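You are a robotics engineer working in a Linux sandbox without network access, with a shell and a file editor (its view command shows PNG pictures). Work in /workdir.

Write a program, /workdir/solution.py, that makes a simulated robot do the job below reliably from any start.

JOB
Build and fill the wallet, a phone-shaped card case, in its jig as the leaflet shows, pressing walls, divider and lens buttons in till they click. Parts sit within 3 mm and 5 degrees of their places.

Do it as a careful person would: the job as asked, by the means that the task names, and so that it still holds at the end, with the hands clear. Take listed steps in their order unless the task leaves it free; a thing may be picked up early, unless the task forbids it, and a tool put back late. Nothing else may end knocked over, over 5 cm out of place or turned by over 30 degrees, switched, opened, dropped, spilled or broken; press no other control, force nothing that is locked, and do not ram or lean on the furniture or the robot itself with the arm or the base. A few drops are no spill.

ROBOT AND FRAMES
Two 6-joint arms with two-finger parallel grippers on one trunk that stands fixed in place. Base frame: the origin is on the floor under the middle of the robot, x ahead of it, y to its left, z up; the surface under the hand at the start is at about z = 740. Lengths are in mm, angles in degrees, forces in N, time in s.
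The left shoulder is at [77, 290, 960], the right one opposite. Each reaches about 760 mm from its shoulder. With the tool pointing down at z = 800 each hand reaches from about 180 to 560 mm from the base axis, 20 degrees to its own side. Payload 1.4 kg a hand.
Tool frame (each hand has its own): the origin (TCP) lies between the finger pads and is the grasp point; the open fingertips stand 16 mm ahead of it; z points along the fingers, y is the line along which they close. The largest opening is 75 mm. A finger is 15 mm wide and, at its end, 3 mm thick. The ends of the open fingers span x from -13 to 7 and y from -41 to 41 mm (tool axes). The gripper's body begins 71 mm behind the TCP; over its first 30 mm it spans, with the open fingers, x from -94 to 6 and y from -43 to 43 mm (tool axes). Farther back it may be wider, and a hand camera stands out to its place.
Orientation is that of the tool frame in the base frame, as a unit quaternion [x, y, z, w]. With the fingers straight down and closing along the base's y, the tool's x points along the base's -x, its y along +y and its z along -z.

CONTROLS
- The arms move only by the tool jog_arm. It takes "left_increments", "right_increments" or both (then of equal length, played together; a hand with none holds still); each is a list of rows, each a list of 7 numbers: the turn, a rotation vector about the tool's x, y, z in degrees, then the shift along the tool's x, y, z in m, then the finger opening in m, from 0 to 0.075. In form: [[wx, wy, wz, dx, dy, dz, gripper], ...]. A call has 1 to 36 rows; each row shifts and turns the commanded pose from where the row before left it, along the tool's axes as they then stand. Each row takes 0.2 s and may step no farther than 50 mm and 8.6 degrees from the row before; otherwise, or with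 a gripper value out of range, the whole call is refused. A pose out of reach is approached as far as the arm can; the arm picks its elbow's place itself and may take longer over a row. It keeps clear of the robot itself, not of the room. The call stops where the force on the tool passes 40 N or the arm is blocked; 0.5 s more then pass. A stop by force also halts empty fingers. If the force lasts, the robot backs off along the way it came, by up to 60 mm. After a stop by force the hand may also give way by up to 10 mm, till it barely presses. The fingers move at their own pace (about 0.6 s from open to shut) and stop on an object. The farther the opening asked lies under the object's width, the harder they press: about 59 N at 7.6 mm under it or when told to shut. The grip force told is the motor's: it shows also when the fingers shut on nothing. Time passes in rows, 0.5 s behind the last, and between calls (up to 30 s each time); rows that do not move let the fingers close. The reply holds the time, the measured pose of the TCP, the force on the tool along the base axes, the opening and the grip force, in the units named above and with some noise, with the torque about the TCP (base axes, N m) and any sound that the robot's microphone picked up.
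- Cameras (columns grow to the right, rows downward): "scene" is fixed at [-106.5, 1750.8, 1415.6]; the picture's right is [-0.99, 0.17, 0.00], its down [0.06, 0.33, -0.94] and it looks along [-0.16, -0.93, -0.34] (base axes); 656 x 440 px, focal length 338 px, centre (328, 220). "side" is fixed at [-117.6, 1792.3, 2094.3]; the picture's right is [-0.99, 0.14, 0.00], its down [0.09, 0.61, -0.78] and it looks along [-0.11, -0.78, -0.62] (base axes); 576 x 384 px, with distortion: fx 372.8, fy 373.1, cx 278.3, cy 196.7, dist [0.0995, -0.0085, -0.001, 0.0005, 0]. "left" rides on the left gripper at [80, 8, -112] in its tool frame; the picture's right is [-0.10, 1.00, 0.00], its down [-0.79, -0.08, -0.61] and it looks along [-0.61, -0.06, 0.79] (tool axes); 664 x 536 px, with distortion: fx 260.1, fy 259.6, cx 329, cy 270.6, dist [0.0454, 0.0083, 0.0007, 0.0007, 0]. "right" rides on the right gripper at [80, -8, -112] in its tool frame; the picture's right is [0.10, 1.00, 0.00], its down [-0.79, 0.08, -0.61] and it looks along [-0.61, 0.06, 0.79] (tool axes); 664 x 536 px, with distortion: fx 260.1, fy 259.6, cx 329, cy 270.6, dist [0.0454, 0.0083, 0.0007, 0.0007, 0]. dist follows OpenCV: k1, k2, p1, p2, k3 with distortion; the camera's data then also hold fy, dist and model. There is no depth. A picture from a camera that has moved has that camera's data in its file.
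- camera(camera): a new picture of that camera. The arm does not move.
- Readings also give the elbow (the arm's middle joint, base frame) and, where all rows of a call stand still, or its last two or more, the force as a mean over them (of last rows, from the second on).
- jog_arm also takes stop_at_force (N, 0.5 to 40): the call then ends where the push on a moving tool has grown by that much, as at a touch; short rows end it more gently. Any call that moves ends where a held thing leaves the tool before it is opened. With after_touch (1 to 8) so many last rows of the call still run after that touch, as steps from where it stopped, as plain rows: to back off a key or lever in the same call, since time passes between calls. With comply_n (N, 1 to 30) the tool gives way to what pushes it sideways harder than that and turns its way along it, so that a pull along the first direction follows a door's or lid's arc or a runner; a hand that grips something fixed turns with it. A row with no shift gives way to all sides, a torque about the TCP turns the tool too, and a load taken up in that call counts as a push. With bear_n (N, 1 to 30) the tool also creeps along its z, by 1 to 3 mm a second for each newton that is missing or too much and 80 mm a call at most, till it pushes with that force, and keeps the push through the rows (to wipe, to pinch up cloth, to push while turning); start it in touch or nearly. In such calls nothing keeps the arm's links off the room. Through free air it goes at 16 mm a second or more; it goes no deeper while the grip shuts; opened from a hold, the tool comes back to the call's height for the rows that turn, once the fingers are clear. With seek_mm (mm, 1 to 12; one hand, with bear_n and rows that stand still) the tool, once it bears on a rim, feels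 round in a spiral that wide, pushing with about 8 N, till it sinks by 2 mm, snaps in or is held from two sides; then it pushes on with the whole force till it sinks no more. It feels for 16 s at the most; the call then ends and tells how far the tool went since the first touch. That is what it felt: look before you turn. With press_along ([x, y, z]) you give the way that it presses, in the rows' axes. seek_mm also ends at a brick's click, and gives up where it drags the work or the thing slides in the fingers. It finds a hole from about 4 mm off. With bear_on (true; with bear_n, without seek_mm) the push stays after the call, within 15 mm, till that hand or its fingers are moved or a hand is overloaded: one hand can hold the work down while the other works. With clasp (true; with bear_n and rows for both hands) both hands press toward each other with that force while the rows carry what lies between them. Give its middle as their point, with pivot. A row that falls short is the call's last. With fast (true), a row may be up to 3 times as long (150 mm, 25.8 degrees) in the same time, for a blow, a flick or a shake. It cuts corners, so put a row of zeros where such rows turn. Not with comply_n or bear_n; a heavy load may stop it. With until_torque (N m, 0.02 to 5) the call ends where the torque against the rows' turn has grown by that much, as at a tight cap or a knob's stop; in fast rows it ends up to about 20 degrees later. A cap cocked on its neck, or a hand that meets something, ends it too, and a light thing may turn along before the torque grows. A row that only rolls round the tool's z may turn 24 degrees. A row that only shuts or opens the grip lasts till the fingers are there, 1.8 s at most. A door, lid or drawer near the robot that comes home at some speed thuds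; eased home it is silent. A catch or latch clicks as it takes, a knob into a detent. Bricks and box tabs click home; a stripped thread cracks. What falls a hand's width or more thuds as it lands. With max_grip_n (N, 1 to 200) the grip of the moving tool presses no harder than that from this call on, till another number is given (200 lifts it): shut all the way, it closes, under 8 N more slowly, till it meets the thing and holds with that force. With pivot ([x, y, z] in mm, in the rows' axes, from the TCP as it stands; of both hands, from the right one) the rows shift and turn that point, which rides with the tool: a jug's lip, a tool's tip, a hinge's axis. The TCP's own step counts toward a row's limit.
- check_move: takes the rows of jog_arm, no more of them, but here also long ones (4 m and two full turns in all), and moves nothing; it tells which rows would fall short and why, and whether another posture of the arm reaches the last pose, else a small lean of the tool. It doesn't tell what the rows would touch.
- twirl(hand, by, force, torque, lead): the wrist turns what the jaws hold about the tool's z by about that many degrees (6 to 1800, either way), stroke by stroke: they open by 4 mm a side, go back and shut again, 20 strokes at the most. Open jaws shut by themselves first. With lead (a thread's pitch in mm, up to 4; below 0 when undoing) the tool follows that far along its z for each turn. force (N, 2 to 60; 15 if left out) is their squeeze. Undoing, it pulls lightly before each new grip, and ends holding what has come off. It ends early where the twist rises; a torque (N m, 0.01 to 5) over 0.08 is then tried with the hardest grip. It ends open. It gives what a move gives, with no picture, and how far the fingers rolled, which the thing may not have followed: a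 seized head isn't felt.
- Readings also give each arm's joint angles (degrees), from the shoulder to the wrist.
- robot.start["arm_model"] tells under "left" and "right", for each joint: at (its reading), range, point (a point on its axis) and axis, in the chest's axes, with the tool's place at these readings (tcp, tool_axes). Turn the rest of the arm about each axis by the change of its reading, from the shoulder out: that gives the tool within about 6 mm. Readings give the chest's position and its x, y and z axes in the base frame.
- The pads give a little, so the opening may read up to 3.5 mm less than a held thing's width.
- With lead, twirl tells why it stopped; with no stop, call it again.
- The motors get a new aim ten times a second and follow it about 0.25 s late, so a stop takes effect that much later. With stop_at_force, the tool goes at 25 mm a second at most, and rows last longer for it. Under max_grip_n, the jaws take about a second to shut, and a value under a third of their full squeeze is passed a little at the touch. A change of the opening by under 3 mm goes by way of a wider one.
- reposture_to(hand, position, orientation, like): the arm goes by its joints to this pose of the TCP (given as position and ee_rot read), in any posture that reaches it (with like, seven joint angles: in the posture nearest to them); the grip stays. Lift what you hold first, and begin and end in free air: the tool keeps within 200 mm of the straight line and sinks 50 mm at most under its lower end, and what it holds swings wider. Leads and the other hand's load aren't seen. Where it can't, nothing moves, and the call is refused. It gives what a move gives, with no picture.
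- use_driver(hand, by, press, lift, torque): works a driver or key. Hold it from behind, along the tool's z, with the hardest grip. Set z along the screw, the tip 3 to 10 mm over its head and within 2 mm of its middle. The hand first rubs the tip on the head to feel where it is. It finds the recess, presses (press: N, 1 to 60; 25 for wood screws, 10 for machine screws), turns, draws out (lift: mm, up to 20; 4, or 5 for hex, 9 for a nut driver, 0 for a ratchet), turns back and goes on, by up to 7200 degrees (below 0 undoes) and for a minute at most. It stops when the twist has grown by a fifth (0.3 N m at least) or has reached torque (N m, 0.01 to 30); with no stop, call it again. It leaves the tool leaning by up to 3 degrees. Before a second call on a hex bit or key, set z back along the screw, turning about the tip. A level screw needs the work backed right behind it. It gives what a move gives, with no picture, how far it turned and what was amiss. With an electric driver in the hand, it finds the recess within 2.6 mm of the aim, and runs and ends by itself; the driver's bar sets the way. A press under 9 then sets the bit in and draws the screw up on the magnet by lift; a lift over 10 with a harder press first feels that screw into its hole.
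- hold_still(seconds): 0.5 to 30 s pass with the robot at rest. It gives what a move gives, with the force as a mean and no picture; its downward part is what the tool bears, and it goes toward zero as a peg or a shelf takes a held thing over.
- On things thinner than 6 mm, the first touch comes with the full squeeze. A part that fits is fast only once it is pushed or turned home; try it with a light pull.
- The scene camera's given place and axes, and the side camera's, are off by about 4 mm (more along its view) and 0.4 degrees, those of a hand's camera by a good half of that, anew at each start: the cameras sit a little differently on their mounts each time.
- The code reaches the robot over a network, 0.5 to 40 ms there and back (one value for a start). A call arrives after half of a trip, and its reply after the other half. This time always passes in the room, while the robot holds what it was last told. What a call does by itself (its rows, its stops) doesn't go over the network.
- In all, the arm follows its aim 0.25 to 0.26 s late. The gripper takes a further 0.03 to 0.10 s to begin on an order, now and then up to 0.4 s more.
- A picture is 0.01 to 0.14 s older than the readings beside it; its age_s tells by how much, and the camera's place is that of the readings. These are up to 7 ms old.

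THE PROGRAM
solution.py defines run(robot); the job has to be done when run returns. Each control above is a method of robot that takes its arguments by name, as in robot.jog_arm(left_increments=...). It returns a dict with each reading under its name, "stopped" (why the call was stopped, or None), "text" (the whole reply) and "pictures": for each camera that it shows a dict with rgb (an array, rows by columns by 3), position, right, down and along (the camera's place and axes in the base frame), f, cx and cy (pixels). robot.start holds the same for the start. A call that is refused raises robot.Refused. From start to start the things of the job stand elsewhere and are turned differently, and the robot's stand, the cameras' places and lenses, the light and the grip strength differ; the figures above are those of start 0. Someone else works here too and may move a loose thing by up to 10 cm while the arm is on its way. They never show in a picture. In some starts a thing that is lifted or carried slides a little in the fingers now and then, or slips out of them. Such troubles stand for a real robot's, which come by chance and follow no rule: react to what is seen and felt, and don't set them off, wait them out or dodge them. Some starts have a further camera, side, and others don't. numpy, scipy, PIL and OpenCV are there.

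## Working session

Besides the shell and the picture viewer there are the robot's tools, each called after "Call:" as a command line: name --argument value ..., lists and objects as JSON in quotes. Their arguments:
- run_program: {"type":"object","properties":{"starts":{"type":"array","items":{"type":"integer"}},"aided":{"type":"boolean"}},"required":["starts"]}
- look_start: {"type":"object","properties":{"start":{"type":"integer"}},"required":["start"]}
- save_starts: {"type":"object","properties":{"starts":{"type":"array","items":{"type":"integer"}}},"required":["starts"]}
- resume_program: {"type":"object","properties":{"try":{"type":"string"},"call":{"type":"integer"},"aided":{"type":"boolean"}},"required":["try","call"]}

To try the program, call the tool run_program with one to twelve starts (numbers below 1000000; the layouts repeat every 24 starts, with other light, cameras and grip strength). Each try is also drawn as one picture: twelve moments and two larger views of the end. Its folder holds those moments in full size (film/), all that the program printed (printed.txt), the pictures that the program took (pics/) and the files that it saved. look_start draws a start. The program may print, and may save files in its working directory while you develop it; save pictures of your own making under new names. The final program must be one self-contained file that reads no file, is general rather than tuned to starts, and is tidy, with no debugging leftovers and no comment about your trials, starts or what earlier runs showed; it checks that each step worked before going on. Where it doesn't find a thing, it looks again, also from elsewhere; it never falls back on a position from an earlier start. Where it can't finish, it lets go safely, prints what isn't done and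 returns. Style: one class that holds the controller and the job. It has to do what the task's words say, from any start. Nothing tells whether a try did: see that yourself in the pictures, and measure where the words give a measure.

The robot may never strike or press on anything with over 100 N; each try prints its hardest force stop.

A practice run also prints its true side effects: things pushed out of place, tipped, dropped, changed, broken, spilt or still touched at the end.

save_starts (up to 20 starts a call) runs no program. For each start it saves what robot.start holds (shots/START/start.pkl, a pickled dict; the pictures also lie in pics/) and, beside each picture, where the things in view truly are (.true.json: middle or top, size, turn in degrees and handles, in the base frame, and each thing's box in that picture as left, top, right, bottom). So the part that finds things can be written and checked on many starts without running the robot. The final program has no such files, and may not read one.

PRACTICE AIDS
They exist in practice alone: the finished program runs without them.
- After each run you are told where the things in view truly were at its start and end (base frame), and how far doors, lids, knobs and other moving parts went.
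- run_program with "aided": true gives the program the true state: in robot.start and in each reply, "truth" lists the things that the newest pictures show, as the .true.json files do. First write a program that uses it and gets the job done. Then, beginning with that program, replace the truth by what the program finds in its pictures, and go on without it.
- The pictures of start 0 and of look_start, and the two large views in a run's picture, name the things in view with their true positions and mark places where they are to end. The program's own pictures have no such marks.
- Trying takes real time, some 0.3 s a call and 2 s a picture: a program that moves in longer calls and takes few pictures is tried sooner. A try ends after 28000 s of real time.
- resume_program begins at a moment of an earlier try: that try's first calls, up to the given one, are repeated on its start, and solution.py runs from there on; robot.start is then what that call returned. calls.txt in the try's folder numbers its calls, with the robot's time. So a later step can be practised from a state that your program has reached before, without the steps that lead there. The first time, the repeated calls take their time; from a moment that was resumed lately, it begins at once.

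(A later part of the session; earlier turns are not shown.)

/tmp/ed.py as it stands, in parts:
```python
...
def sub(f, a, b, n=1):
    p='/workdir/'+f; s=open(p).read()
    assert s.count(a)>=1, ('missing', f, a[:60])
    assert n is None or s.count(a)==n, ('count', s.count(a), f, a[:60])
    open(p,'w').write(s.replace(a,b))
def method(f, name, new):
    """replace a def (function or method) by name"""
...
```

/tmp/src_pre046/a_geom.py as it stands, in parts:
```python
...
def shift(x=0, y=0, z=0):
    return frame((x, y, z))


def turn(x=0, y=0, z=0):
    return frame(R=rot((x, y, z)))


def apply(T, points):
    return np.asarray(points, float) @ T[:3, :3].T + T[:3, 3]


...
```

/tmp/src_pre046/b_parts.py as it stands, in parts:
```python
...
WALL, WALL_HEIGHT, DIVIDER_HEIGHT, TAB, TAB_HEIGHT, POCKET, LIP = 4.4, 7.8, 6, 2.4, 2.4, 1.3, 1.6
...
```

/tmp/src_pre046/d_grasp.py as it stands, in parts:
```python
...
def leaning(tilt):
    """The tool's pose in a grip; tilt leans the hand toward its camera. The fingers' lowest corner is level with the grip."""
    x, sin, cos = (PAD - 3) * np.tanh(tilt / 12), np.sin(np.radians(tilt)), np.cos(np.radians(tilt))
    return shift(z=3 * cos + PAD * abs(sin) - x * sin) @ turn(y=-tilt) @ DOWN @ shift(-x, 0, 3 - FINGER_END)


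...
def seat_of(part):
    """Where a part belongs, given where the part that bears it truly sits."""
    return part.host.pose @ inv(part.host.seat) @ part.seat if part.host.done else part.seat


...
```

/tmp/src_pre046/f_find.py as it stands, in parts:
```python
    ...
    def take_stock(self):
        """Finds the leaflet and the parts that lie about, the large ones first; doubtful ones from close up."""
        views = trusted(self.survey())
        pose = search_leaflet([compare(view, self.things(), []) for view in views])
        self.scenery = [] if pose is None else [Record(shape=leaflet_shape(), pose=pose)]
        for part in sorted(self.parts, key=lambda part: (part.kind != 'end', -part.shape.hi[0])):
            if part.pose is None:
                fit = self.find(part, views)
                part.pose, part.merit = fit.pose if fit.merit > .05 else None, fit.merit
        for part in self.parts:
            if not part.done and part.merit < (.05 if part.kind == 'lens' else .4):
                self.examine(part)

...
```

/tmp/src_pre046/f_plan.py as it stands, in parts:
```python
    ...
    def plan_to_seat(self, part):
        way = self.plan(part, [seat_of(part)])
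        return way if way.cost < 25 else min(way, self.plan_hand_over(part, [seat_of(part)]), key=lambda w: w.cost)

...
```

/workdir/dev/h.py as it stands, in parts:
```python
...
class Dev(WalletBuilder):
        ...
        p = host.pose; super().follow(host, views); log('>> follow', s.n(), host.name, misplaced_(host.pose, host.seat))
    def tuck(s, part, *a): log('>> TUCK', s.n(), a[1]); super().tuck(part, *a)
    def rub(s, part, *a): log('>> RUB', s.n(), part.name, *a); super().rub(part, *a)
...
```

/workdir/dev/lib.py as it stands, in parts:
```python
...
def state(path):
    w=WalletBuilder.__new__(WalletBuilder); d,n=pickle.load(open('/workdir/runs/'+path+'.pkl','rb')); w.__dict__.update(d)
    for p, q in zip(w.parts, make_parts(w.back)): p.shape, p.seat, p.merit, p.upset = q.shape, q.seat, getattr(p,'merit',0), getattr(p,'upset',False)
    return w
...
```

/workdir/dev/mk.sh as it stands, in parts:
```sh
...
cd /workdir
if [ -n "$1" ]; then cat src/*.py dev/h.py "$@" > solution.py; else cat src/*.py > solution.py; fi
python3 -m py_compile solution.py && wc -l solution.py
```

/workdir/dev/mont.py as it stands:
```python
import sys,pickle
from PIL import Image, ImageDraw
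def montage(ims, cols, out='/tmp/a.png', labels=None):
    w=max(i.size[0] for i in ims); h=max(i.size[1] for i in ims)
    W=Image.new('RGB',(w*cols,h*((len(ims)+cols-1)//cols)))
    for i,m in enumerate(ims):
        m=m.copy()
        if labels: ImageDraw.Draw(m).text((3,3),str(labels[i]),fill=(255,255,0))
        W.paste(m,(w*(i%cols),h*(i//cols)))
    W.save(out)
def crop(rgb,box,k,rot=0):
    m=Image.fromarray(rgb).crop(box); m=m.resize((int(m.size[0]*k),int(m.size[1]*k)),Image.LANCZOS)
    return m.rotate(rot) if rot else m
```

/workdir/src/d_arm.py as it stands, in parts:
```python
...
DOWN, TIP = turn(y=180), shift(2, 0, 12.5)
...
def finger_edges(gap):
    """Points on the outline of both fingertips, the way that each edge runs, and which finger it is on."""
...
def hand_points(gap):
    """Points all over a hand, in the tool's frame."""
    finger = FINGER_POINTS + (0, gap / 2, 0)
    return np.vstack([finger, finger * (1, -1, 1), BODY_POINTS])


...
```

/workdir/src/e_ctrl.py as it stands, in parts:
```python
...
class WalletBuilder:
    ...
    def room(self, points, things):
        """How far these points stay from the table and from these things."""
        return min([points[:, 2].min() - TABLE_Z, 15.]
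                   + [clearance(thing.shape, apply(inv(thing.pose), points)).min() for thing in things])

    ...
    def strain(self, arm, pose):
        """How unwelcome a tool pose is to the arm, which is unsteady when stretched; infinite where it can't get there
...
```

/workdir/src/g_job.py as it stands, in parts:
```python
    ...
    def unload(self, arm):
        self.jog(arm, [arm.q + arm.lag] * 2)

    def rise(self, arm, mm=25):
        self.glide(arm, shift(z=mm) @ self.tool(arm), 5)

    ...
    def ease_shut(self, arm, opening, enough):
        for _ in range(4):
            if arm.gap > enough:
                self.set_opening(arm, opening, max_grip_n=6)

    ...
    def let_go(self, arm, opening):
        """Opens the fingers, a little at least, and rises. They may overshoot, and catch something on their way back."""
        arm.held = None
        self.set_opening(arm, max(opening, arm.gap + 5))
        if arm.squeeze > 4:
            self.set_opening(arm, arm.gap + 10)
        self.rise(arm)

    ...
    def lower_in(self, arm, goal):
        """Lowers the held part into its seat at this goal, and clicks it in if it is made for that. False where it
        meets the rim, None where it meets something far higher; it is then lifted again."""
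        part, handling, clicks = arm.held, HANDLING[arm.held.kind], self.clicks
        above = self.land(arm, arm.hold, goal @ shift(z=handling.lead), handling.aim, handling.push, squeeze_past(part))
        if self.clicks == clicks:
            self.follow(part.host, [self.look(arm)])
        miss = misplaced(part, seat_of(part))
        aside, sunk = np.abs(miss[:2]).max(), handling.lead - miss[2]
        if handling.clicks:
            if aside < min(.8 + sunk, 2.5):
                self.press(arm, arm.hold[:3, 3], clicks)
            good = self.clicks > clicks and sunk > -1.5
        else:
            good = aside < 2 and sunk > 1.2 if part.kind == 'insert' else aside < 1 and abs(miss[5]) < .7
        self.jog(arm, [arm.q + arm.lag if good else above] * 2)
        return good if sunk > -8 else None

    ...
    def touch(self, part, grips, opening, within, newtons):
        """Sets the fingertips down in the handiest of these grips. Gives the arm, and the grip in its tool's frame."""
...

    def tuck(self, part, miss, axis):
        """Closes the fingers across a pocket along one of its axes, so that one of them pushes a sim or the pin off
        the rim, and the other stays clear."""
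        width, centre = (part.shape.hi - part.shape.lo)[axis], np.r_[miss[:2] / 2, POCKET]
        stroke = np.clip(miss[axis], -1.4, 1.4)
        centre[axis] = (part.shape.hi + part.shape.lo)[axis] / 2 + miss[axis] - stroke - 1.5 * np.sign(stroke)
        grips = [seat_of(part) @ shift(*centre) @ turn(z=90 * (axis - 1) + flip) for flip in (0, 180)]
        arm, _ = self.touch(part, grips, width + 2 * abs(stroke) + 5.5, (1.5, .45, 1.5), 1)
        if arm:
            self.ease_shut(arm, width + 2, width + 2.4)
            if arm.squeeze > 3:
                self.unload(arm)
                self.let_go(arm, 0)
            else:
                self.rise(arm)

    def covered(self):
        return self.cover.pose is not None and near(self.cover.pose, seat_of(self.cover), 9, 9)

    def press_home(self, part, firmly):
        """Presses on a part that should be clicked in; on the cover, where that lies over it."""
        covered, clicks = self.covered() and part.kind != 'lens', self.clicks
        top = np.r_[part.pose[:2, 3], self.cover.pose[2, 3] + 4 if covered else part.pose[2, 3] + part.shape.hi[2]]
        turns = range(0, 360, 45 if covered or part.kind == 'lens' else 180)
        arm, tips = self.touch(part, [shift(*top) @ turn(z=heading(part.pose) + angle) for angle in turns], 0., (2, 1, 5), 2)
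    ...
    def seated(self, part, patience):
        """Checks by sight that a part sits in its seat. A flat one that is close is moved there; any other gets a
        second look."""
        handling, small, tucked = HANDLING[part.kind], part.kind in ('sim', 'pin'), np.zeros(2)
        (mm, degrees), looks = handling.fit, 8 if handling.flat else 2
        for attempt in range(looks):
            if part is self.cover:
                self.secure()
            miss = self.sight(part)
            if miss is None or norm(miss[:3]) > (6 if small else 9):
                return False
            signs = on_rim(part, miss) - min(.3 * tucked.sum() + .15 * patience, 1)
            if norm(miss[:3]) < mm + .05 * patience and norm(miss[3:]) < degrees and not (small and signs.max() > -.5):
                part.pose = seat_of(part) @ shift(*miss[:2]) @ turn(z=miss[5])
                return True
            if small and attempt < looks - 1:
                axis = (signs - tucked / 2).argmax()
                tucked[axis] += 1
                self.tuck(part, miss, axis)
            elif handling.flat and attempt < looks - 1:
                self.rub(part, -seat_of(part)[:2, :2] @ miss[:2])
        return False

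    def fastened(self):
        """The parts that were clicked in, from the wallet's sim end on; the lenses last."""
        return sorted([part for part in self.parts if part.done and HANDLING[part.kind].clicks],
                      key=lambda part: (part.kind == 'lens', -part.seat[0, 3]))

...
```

```bash
cd /workdir; cat src/a_geom.py src/b_parts.py
```

```text
"""Builds and fills the card case wallet with two soft arms.

Lengths are in mm and angles in degrees. Poses are 4 x 4 matrices. Unless a name says
otherwise they are in the board's frame: x along the parts board toward its cards, y across
it toward the leaflet, z the height over the floor.

The joint readings are some degrees off, so the hand cameras do the measuring: each picture
is located by the edges of the board, and each part by its own edges in those pictures.
"""
import itertools
from types import SimpleNamespace as Record

import cv2
import numpy as np
from numpy.linalg import inv
from scipy.optimize import linprog
from scipy.spatial.distance import cdist
from scipy.spatial.transform import Rotation


# ---------------------------------------------------------------- poses

def rot(v):
    return cv2.Rodrigues(np.radians(np.asarray(v, float)))[0]


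def rotvec(T):
    return np.degrees(cv2.Rodrigues(np.ascontiguousarray(T[:3, :3]))[0].ravel())


def frame(p=(0, 0, 0), R=np.eye(3)):
    T = np.eye(4)
    T[:3, :3], T[:3, 3] = R, p
    return T


def shift(x=0, y=0, z=0):
    return frame((x, y, z))


def turn(x=0, y=0, z=0):
    return frame(R=rot((x, y, z)))


def apply(T, points):
    return np.asarray(points, float) @ T[:3, :3].T + T[:3, 3]


def norm(v):
    return np.linalg.norm(v, axis=-1)


def unit(v):
    return v / (norm(v)[..., None] + 1e-12)


def nudge(T, d):
    """T shifted by d[:3] and turned about its own origin by d[3:], both in the outer axes."""
    return frame(T[:3, 3] + d[:3], rot(d[3:]) @ T[:3, :3])


def offset(T, T0):
    """The nudge that takes T0 to T."""
    return np.r_[T[:3, 3] - T0[:3, 3], rotvec(T[:3, :3] @ T0[:3, :3].T)]


def near(T, T0, mm, degrees):
    d = offset(T, T0)
    return norm(d[:3]) <= mm and norm(d[3:]) <= degrees


def lean(T):
    """The angle between a pose's z and the vertical."""
    return np.degrees(np.arccos(np.clip(T[2, 2], -1, 1)))


def heading(T):
    return np.degrees(np.arctan2(T[1, 0] - T[0, 1], T[0, 0] + T[1, 1]))


# ---------------------------------------------------------------- shapes

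def arc(x, y, r, start, end, n=5):
    a = np.radians(np.linspace(start, end, n + 1))
    return np.c_[x + r * np.cos(a), y + r * np.sin(a)]


def box(x, y, w, h, r=0, n=5):
    """A rectangle about (x, y); r rounds its corners in n steps."""
    corners = enumerate(((1, -1), (1, 1), (-1, 1), (-1, -1)))
    return np.vstack([arc(x + i * (w / 2 - r), y + j * (h / 2 - r), r, 90 * k - 90, 90 * k, n if r else 0)
                      for k, (i, j) in corners])


def notched(x, y, w, h, cut, side=1):
    """A rectangle with one corner cut off."""
    w, h = w / 2, h / 2
    return np.array([(w, -h), (w, h - cut), (w - cut, h), (-w, h), (-w, -h)]) * (1, side) + (x, y)


def disc(x, y, r):
    return arc(x, y, r, 0, 360, 20)[:-1]


def make_shape(*layers, pitch=2.0):
    """A rigid thing of layers (outlines, bottom, top, colour), with points along all its edges."""
    shape = Record(layers=[])
    points, along = [], []
    for rings, z0, z1, colour in layers:
        start = np.vstack(rings)
        run = np.vstack([np.roll(r, -1, 0) - r for r in rings])
        before = np.vstack([r - np.roll(r, 1, 0) for r in rings])
        shape.layers.append(Record(start=start, run=run, colour=np.array(colour, float),
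                                   lo=np.r_[start.min(0), z0], hi=np.r_[start.max(0), z1]))
        for p, d, b in zip(start, run, before):
            n = norm(d) / pitch
            n = max(1, round(min(n, 20 + n / 3)))
            for z in (z0, z1) if z1 - z0 > 1.2 else (z1,):
                points += [(*(p + d * (i + .5) / n), z) for i in range(n)]
                along += [(*unit(d), 0)] * n
            if z1 - z0 > 2 and unit(d) @ unit(b) < .8:
                n = max(1, round((z1 - z0) / pitch))
                points += [(*p, z0 + (z1 - z0) * (i + .5) / n) for i in range(n)]
                along += [(0, 0, 1)] * n
    shape.points, shape.along = np.array(points), np.array(along, float)
    shape.lo = np.min([layer.lo for layer in shape.layers], 0)
    shape.hi = np.max([layer.hi for layer in shape.layers], 0)
    return shape


def cast(shape, origin, rays, depth):
    """Shortens depth to where each ray meets the shape; gives those rays' mask, colours and normals."""
    hit, colours, normals = np.zeros(len(rays), bool), np.zeros_like(rays), np.zeros_like(rays)
    per = 1 / np.where(np.abs(rays) < 1e-9, 1e-9, rays)

    def crossing(bounds, k):
        a, b = (bounds.lo - origin - .01) * per[k], (bounds.hi - origin + .01) * per[k]
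        enter, leave = np.minimum(a, b).max(1), np.maximum(a, b).min(1)
        return k[(enter <= leave) & (enter < depth[k]) & (leave > 0)]

    some = crossing(shape, np.arange(len(rays)))
    for layer in shape.layers if len(some) else ():
        k = crossing(layer, some)
        if not len(k):
            continue
        d, e, w = rays[k], layer.run, layer.start - origin[:2]
        across = d[:, :1] * e[:, 1] - d[:, 1:2] * e[:, 0]
        across[np.abs(across) < 1e-12] = 1e-12
        side = (w[:, 0] * e[:, 1] - w[:, 1] * e[:, 0]) / across
        share = (w[:, 0] * d[:, 1:2] - w[:, 1] * d[:, :1]) / across
        on = (share >= 0) & (share < 1)
        cap = (np.where(d[:, 2] < 0, layer.hi[2], layer.lo[2]) - origin[2]) * per[k, 2]
        cap[((on & (side > cap[:, None])).sum(1) % 2 == 0) | (cap <= 0)] = np.inf
        z = origin[2] + side * d[:, 2:]
        side = np.where(on & (z >= layer.lo[2]) & (z <= layer.hi[2]) & (side > 0), side, np.inf)
        facing = np.c_[unit(e[side.argmin(1)])[:, ::-1] * (1, -1), np.zeros(len(k))]
        facing[cap <= side.min(1)] = (0, 0, 1)
        facing *= -np.sign((facing * d).sum(1))[:, None]
        first = np.minimum(cap, side.min(1))
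        nearer = first < depth[k]
        k = k[nearer]
        depth[k], colours[k], normals[k], hit[k] = first[nearer], layer.colour, facing[nearer], True
    return hit, colours, normals


def clearance(shape, points, limit=15.):
    """How far each point lies outside the shape (below 0: inside), up to limit."""
    out = np.full(len(points), limit)
    some = np.flatnonzero(((points > shape.lo - limit) & (points < shape.hi + limit)).all(1))
    for layer in shape.layers if len(some) else ():
        k = some[((points[some] > layer.lo - limit) & (points[some] < layer.hi + limit)).all(1)]
        if not len(k):
            continue
        w, e = points[k, None, :2] - layer.start, layer.run
        share = np.clip((w * e).sum(2) / (e * e).sum(1), 0, 1)
        flat = norm(w - share[..., None] * e).min(1)
        spans = (w[..., 1] < 0) != (w[..., 1] < e[:, 1])
        left = (e[:, 0] * w[..., 1] > e[:, 1] * w[..., 0]) == (e[:, 1] > 0)
        flat[(spans & left).sum(1) % 2 == 1] *= -1
        high = np.maximum(layer.lo[2] - points[k, 2], points[k, 2] - layer.hi[2])
        apart = np.where((flat > 0) & (high > 0), np.hypot(flat, high), np.maximum(flat, high))
        out[k] = np.minimum(out[k], apart)
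    return out



# ---------------------------------------------------------------- the kit

TABLE, GREY, DARK, WHITE = (48, 47, 53), (80, 80, 88), (57, 58, 62), (200, 202, 205)
TABLE_Z, BOARD_Z, BACK_Z, STAND_Z = 740., 749., 753.4, 756.
TABLE_EDGE = -222.
WALL, WALL_HEIGHT, DIVIDER_HEIGHT, TAB, TAB_HEIGHT, POCKET, LIP = 4.4, 7.8, 6, 2.4, 2.4, 1.3, 1.6
SHELF = 14.3, 5.7    # how far the grey end wall's shelf reaches in, and its height
OUTLINE = box(0, 0, 162.2, 76.2, 11)


def board_shape():
    corner = np.array([(89.6, 46.6), (59, 46.6), (59, 38.3), (81.3, 38.3), (81.3, 16), (89.6, 16)])
    racks = [[box(-205.2, y, 115.2, 10.5), box(-237.2, y, 20.5, 3.1), box(-173.2, y, 20.5, 3.1)] for y in (92, 52)]
    racks += [[box(-205.2, 12, 69.1, 10.5), box(-205.2, 12, 22.5, 3.1)],
              [box(-245.3, -68, 30.6, 79)], [box(-175.2, -68, 30.6, 79)]]
    return make_shape(([box(0, 0, 619.4, 248.4)], TABLE_Z, BOARD_Z, GREY),
                      *[([corner * sides], BOARD_Z, 752.5, DARK) for sides in itertools.product((-1, 1), repeat=2)],
                      *[(rings, BOARD_Z, 754, DARK) for rings in racks],
                      *[([box(150.1, y, 18.1, 18.1), box(150.1, y, 12, 12)], BOARD_Z, 754, (125, 125, 130))
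                        for y in (-30, -85)])


def back_shape():
    slots = [box(x, y, 20.5, 3.1) for x in (-32, 32) for y in (-34.3, 34.3)]
    slots += [box(-77.3, 0, 3.1, 32.4), box(77.3, 15, 3.1, 12.4), box(77.3, -15, 3.1, 12.4), box(31, 0, 3.1, 22.5)]
    return make_shape(([OUTLINE, *slots, notched(54, 0, 36.7, 58.7, 7.2)], 750.8, BACK_Z, WHITE),
                      ([box(54, 0, 40, 62)], 750.7, 750.8, (166, 167, 175)),
                      ([OUTLINE], BOARD_Z, 750.7, (128, 129, 137)))


def insert_shape():
    outline = notched(0, 0, 36.1, 58.1, 7.2)
    pin = np.array([(-14.7, -25.3), (.7, -25.3), (.7, -21.25), (14.5, -21.25), (14.5, -17.95), (.7, -17.95),
                    (.7, -13.9), (-14.7, -13.9)])
    return make_shape(([outline, box(-1.5, 17, 26.4, 16.4), box(-1.5, -2.05, 26.4, 16.4), pin], 4.7, 6, (206, 202, 184)),
                      ([box(0, -1, 32, 53)], 4.6, 4.7, (90, 86, 78)), ([outline], 0, 4.6, (206, 202, 184)))


def sim_shape(colour):
    return make_shape(([notched(0, 0, 25, 15, 3, -1)], 0, .8, colour), ([box(-4.1, 0, 10, 9.2, 1, 1)], .8, .85, (170, 135, 55)))


def pin_shape():
    return make_shape(([box(0, 0, 14, 10, 2.5, 3)], 0, 2.4, (195, 122, 75)), ([box(13, 0, 12, 1.2)], .6, 1.7, (180, 180, 185)))


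def card_shape(colour):
    stripes = [box(x, 0, 5.3, 53.6) @ np.array([(1, 0), (.353, 1)]) for x in (-24, 24)]
    return make_shape(([box(0, 0, 85.6, 54, 3, 3)], 0, .8, colour), (stripes, .8, .85, WHITE))


def cover_shape():
    holes = [disc(56, y, 5.8) for y in (-12, 12)]
    return make_shape(([OUTLINE], 3.95, 4, (72, 92, 142)), ([box(56, 0, 26, 54, 7, 1), *holes], 4, 10, (188, 191, 199)),
                      (holes, 4, 4.05, (56, 64, 94)), ([OUTLINE], LIP, 3.95, (165, 165, 178)), ([box(0, 0, 148, 62)], 0, LIP, DARK))


def strip_shape(length, height, tabs):
    return make_shape(([box(0, 0, length, WALL)], 0, height, WHITE),
                      ([box(x, 0, size, TAB) for x, size in tabs], -TAB_HEIGHT, 0, WHITE))


def end_wall_shape(colour, tabs, shelf=False):
    """Along x like a strip, with its arms toward +y."""
    w, r, t = 36.55, 9.2, WALL
    ring = np.vstack([(w, 22.3), (w - t, 22.3), arc(w - r, r - t / 2, r - t, 0, -90, 3),
                      arc(r - w, r - t / 2, r - t, -90, -180, 3), (t - w, 22.3), (-w, 22.3),
                      arc(r - w, r - t / 2, r, 180, 270, 3), arc(w - r, r - t / 2, r, 270, 360, 3)])
    layers = [([ring], 0, WALL_HEIGHT, colour), ([box(x, 0, size, TAB) for x, size in tabs], -TAB_HEIGHT, 0, colour)]
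    if shelf:
        layers.append(([box(0, (SHELF[0] + t / 2) / 2, 2 * (w - t), SHELF[0] - t / 2)], 0, SHELF[1], colour))
    return make_shape(*layers)


def lens_shape():
    return make_shape(([disc(0, 0, 5.7)], 7, 7.05, (42, 58, 105)), ([disc(0, 0, 8.45)], 0, 7, (60, 59, 63)),
                      ([disc(0, 0, 5.3)], -4, 0, WHITE))


def leaflet_shape():
    return make_shape(([box(0, 150, 480, 320)], -20, 8, WHITE), pitch=20)


def make_parts(back):
    """The parts in the leaflet's order, each with its seat, its stand on the board, and the part that the seat is on."""
    def part(name, kind, shape, seat, stand=None, host=back):
        pose = None if stand is None else shift(*stand[:2], STAND_Z) @ turn(z=stand[2])
        return Record(name=name, kind=kind, shape=shape, seat=seat, host=host, pose=pose, on_stand=bool(stand),
                      landmark=bool(stand), examined=False, upset=False, merit=0, last_place=None, not_at=[], done=False)

    long_wall, lens = strip_shape(109, WALL_HEIGHT, ((-32, 19.8), (32, 19.8))), lens_shape()
    insert = part('insert', 'insert', insert_shape(), shift(53.8, 0, 750.8), (0, 84, 90))
    cover = part('cover', 'cover', cover_shape(), shift(0, 0, BACK_Z + WALL_HEIGHT - LIP), (203, 80, 0))
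    return [insert,
            part('red sim', 'sim', sim_shape((170, 82, 70)), insert.seat @ shift(-1.5, 17, 4.7), (-55, -88, 0), insert),
            part('green sim', 'sim', sim_shape((78, 135, 92)), insert.seat @ shift(-1.5, -2.05, 4.7), (0, -88, 0), insert),
            part('eject pin', 'pin', pin_shape(), insert.seat @ shift(-7, -19.6, 4.7), (51.4, -88, 0), insert),
            part('divider', 'strip', strip_shape(63, DIVIDER_HEIGHT, ((0, 21.8),)), shift(31, 0, BACK_Z) @ turn(z=90)),
            part('far long wall', 'strip', long_wall, shift(0, 34.3, BACK_Z)),
            part('near long wall', 'strip', long_wall, shift(0, -34.3, BACK_Z)),
            part('grey end wall', 'end', end_wall_shape((128, 129, 137), ((0, 31.7),), shelf=True),
                 shift(-77.3, 0, BACK_Z) @ turn(z=-90)),
            part('white end wall', 'end', end_wall_shape(WHITE, ((-15, 11.7), (15, 11.7))),
                 shift(77.3, 0, BACK_Z) @ turn(z=90)),
            part('yellow card', 'card', card_shape((208, 180, 80)), shift(-17, 0, BACK_Z), (250, -92, 0)),
            part('purple card', 'card', card_shape((112, 78, 148)), shift(-17, 0, BACK_Z + .8), (250, -12, 0)),
            cover,
            part('far lens', 'lens', lens, cover.seat @ shift(56, 12, 10), host=cover),
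            part('near lens', 'lens', lens, cover.seat @ shift(56, -12, 10), host=cover)]
```

```bash
cd /workdir; for r in 045_start133 042_start109; do d=$(ls -d runs/*$r* | head -1); grep -E '^>> (land|   at|ASIDE|DONE|PARK|TAKE)' $d/live.txt | head -16 | cut -c1-130; echo; done; grep -h '^>>    at' runs/04[45]*/live.txt | awk '{gsub(/[][]/," "); print $5}' | sort -n | awk '{b=int($1); c[b]++} END{for(k in c) print k, c[k]}' | sort -n
```

```text
>> TAKE 36 insert left cost 8.2 open 71 67 grip [-2.   0.   2.8] tilt 8 
>> land 53 66 Fz 6.9 clicks 0 0 [1.81 1.24 4.78]
>>    at [ 2.27  1.86  5.69  0.39 -0.45  0.02]
>> land 68 74 Fz 7.5 clicks 0 0 [1.52 0.61 4.91]
>>    at [ 1.88  0.97  5.6   0.27 -0.53  0.06]
>> land 76 81 Fz 8.8 clicks 0 0 [2.48 1.68 4.44]
>>    at [ 2.72  2.37  5.46  0.36 -0.59  0.07]
>> land 83 88 Fz 6.2 clicks 0 0 [1.61 2.   4.55]
>>    at [ 2.42  2.36  5.64  0.29 -0.58 -0.03]
>> land 94 101 Fz 6.4 clicks 0 0 [1.57 1.1  4.42]
>>    at [ 1.81  1.56  5.45  0.34 -0.5   0.04]
>> land 103 110 Fz 7.8 clicks 0 0 [1.88 1.71 4.56]
>>    at [ 2.42  1.97  5.47  0.53 -0.54 -0.1 ]
>> land 112 117 Fz 7.2 clicks 0 0 [1.89 1.93 4.83]
>>    at [ 2.33  2.49  5.62  0.56 -0.58  0.01]
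>> land 119 126 Fz 7.7 clicks 0 0 [1.58 1.8  4.37]

>> TAKE 36 insert left cost 8.2 open 71 67 grip [-2.   0.   2.8] tilt 8 
>> land 53 68 Fz 7.8 clicks 0 0 [3.25 0.87 4.46]
>>    at [ 3.04  2.1   5.47  0.29 -0.48  0.06]
>> land 70 82 Fz 6.9 clicks 0 0 [3.52 0.16 4.45]
>>    at [ 2.96  1.48  5.49  0.42 -0.47 -0.17]
>> land 84 96 Fz 6.9 clicks 0 0 [2.01 1.18 4.58]
>>    at [ 2.36  1.72  5.46  0.14 -0.2   0.02]
>> land 98 104 Fz 5.8 clicks 0 0 [2.05 1.35 4.68]
>>    at [ 1.98  1.75  5.55  0.45 -0.48 -0.03]
>> land 110 115 Fz 6.9 clicks 0 0 [3.21 1.71 4.86]
>>    at [ 3.02  2.62  5.89  0.4  -0.51 -0.14]
>> land 117 127 Fz 8.7 clicks 0 0 [2.26 1.38 4.89]
>>    at [ 2.7   1.68  5.77  0.45 -0.51 -0.09]
>> land 129 136 Fz 7.7 clicks 0 0 [1.76 2.52 4.96]
>>    at [ 2.3   3.07  5.91  0.44 -0.42 -0.  ]
>> land 138 145 Fz 8.1 clicks 0 0 [1.96 2.33 5.17]

-5 1
-4 1
-3 5
-2 12
-1 29
0 14
1 8
2 4
5 12
```

```bash
cd /workdir; cat > /tmp/p2.py <<'EOF'
exec(open('/workdir/dev/ed.py').read())
sub('src/g_job.py',"return good if sunk > -8 else None","return good if sunk > (-8 if 'wall' in part.name else -4) else None")
sub('src/f_find.py',"(.05 if part.kind == 'lens' else .4):","(.05 if part.kind == 'lens' else .5):")
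method('src/g_job.py','tuck','''
    def tuck(self, part, miss, axis):
        """Closes the fingers across a pocket along one of its axes, so that one of them pushes a sim or the pin off
        the rim, and the other stays clear. False where the walls leave no room for that."""
        width, centre = (part.shape.hi - part.shape.lo)[axis], np.r_[miss[:2] / 2, POCKET]
        stroke = np.clip(miss[axis], -1.4, 1.4)
        for slack in (3, .5):
            centre[axis] = (part.shape.hi + part.shape.lo)[axis] / 2 + miss[axis] - stroke - slack / 2 * np.sign(stroke)
            grips = [seat_of(part) @ shift(*centre) @ turn(z=90 * (axis - 1) + flip) for flip in (0, 180)]
            opening = width + 2 * abs(stroke) + 2.5 + slack
            if self.room(apply(grips[0] @ shift(z=.5) @ leaning(0), hand_points(opening)), self.fastened()) > 0:
                break
        else:
            return False
        arm, _ = self.touch(part, grips, opening, (1.5, .45, 1.5), 1)
        if arm:
            self.ease_shut(arm, width + slack - 1, width + slack - .6)
            if arm.squeeze > 3:
                self.unload(arm)
                self.let_go(arm, 0)
            else:
                self.rise(arm)
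        return arm is not None
''')
sub('src/g_job.py','''                self.tuck(part, miss, axis)
            elif''','''                if not self.tuck(part, miss, axis):
                    return False
            elif''')
sub('dev/h.py',"super().tuck(part, *a)","return super().tuck(part, *a)")
EOF
python3 /tmp/p2.py; cat > /tmp/t.py <<'EOF'
exec(open('/workdir/dev/lib.py').read())
w=state('045_start117/k11')
print([p.name for p in w.fastened()])
for part in w.parts[1:4]:
  for axis in (0,1):
    for m in (-1.4,-.7,.7,1.4):
        miss=np.zeros(6); miss[axis]=m
        width, centre = (part.shape.hi - part.shape.lo)[axis], np.r_[miss[:2] / 2, POCKET]
        stroke = np.clip(miss[axis], -1.4, 1.4); o=[]
        for slack in (3, .5):
            centre[axis] = (part.shape.hi + part.shape.lo)[axis] / 2 + miss[axis] - stroke - slack / 2 * np.sign(stroke)
            grips = [seat_of(part) @ shift(*centre) @ turn(z=90 * (axis - 1) + flip) for flip in (0, 180)]
            opening = width + 2 * abs(stroke) + 2.5 + slack
            o.append(round(w.room(apply(grips[0] @ shift(z=.5) @ leaning(0), hand_points(opening)), w.fastened()),1))
        print(part.name,axis,m,o, end=' | ')
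    print()
  print(part.name,'plan',w.plan_to_seat(part).cost)
# calibration poses
for r in ('045_start100','045_start116','045_start96','045_start107','045_start97','044_start108'):
    w=state(r+'/k0')
    for arm in w.arms:
        poses = [(tilt,aside,x,shift(x, -10, 805) @ turn(z=90 - aside * arm.side) @ shift(-back) @ turn(y=-tilt) @ DOWN)
                 for tilt, back in ((15, 0), (30, 30), (42, 70)) for aside in (0, 30) for x in (-12, -40, 15)]
        print(r,w.errors[:2].round(),arm.name,[p[:3] for p in poses if w.strain(arm,p[3])<np.inf][:4])
EOF
python3 /tmp/t.py; grep -h '>> calib' runs/04[45]*/live.txt | awk '{print $3,$4}' | cut -c1-8 | tr '\n' ';'
```

```text
['white end wall', 'divider', 'far long wall', 'near long wall', 'grey end wall']
red sim 0 -1.4 [np.float64(0.1), np.float64(1.5)] | red sim 0 -0.7 [np.float64(0.8), np.float64(2.2)] | red sim 0 0.7 [np.float64(-0.3), np.float64(1.7)] | red sim 0 1.4 [np.float64(-1.0), np.float64(1.0)] | 
red sim 1 -1.4 [np.float64(-0.8), np.float64(1.4)] | red sim 1 -0.7 [np.float64(-0.1), np.float64(2.1)] | red sim 1 0.7 [np.float64(2.5), np.float64(2.5)] | red sim 1 1.4 [np.float64(1.9), np.float64(1.9)] | 
red sim plan 15.53601902490459
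green sim 0 -1.4 [np.float64(0.3), np.float64(1.4)] | green sim 0 -0.7 [np.float64(0.8), np.float64(2.1)] | green sim 0 0.7 [np.float64(-0.5), np.float64(1.6)] | green sim 0 1.4 [np.float64(-1.2), np.float64(0.9)] | 
green sim 1 -1.4 [np.float64(11.4), np.float64(11.4)] | green sim 1 -0.7 [np.float64(11.4), np.float64(11.4)] | green sim 1 0.7 [np.float64(11.4), np.float64(11.4)] | green sim 1 1.4 [np.float64(11.4), np.float64(11.4)] | 
green sim plan 15.080359130562115
eject pin 0 -1.4 [np.float64(-0.8), np.float64(0.8)] | eject pin 0 -0.7 [np.float64(-0.2), np.float64(1.2)] | eject pin 0 0.7 [np.float64(-0.6), np.float64(1.5)] | eject pin 0 1.4 [np.float64(-1.3), np.float64(0.8)] | 
eject pin 1 -1.4 [np.float64(0.7), np.float64(0.7)] | eject pin 1 -0.7 [np.float64(1.1), np.float64(1.1)] | eject pin 1 0.7 [np.float64(-1.6), np.float64(0.8)] | eject pin 1 1.4 [np.float64(-1.9), np.float64(0.2)] | 
eject pin plan 17.919073521856618
045_start100 [525. -76.] left [(30, 0, -12), (30, 0, -40), (30, 0, 15), (30, 30, -12)]
045_start100 [525. -76.] right [(15, 0, -12), (15, 0, -40), (15, 0, 15), (15, 30, -12)]
045_start116 [515.  50.] left [(15, 0, -12), (15, 0, -40), (15, 0, 15), (15, 30, -12)]
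045_start116 [515.  50.] right [(30, 0, -12), (30, 0, -40), (30, 0, 15), (30, 30, -12)]
045_start96 [518.  44.] left [(15, 0, -12), (15, 0, -40), (15, 0, 15), (15, 30, -12)]
045_start96 [518.  44.] right [(30, 0, -12), (30, 0, -40), (30, 0, 15), (30, 30, -12)]
045_start107 [473.  54.] left [(15, 0, -12), (15, 0, -40), (15, 0, 15), (15, 30, -12)]
045_start107 [473.  54.] right [(15, 0, 15), (15, 30, 15), (30, 0, -12), (30, 0, -40)]
045_start97 [428. -83.] left [(15, 0, -12), (15, 0, -40), (15, 30, -12), (15, 30, -40)]
045_start97 [428. -83.] right [(15, 0, -12), (15, 0, -40), (15, 0, 15), (15, 30, -12)]
044_start108 [473.  -6.] left [(15, 0, -12), (15, 0, -40), (15, 0, 15), (15, 30, -12)]
044_start108 [473.  -6.] right [(15, 0, -12), (15, 0, -40), (15, 0, 15), (15, 30, -12)]
13 0.941;18 1.0;13 0.911;18 0.985;13 0.970;18 0.897;13 1.0;18 0.926;13 0.955;19 1.0;13 0.882;18 0.941;13 0.852;18 0.985;13 0.838;18 0.764;13 1.0;18 1.0;13 0.867;18 0.897;13 0.867;23 0.882;13 0.779;18 0.926;
```

```bash
cd /workdir; cat > /tmp/t.py <<'EOF'
exec(open('/workdir/dev/lib.py').read())
w=state('045_start100/k0')
arm=w.arms[0]
for tilt, back in ((15, 0), (30, 30), (42, 70)):
  for aside in (0,30):
    pose=shift(-12, -10, 805) @ turn(z=90 - aside * arm.side) @ shift(-back) @ turn(y=-tilt) @ DOWN
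    cam=(pose@arm.mount)[:3,3]
    o=[]
    for gap in (60,10):
        P=apply(pose,finger_edges(gap)[0]); Q=cam+(P-cam)*((753.4-cam[2])/(P[:,2]-cam[2]))[:,None]
        o.append((Q.min(0)[:2].round(),Q.max(0)[:2].round()))
    print(tilt,aside,o,'low',apply(pose,hand_points(60))[:,2].min().round())
EOF
python3 /tmp/t.py
```

```text
15 0 [(array([-66.,  21.]), array([52., 44.])), (array([-26.,  21.]), array([12., 44.]))] low 787.0
15 30 [(array([-32.,  -5.]), array([70., 63.])), (array([-2., 12.]), array([35., 43.]))] low 787.0
30 0 [(array([-74.,  20.]), array([64., 56.])), (array([-26.,  20.]), array([17., 56.]))] low 787.0
30 30 [(array([-34.,  -9.]), array([87., 78.])), (array([-2., 10.]), array([46., 55.]))] low 787.0
42 0 [(array([-92.,  30.]), array([ 93., 107.])), (array([-29.,  30.]), array([ 30., 107.]))] low 788.0
42 30 [(array([-35.,  -6.]), array([137., 131.])), (array([ 4., 16.]), array([83., 99.]))] low 788.0
```

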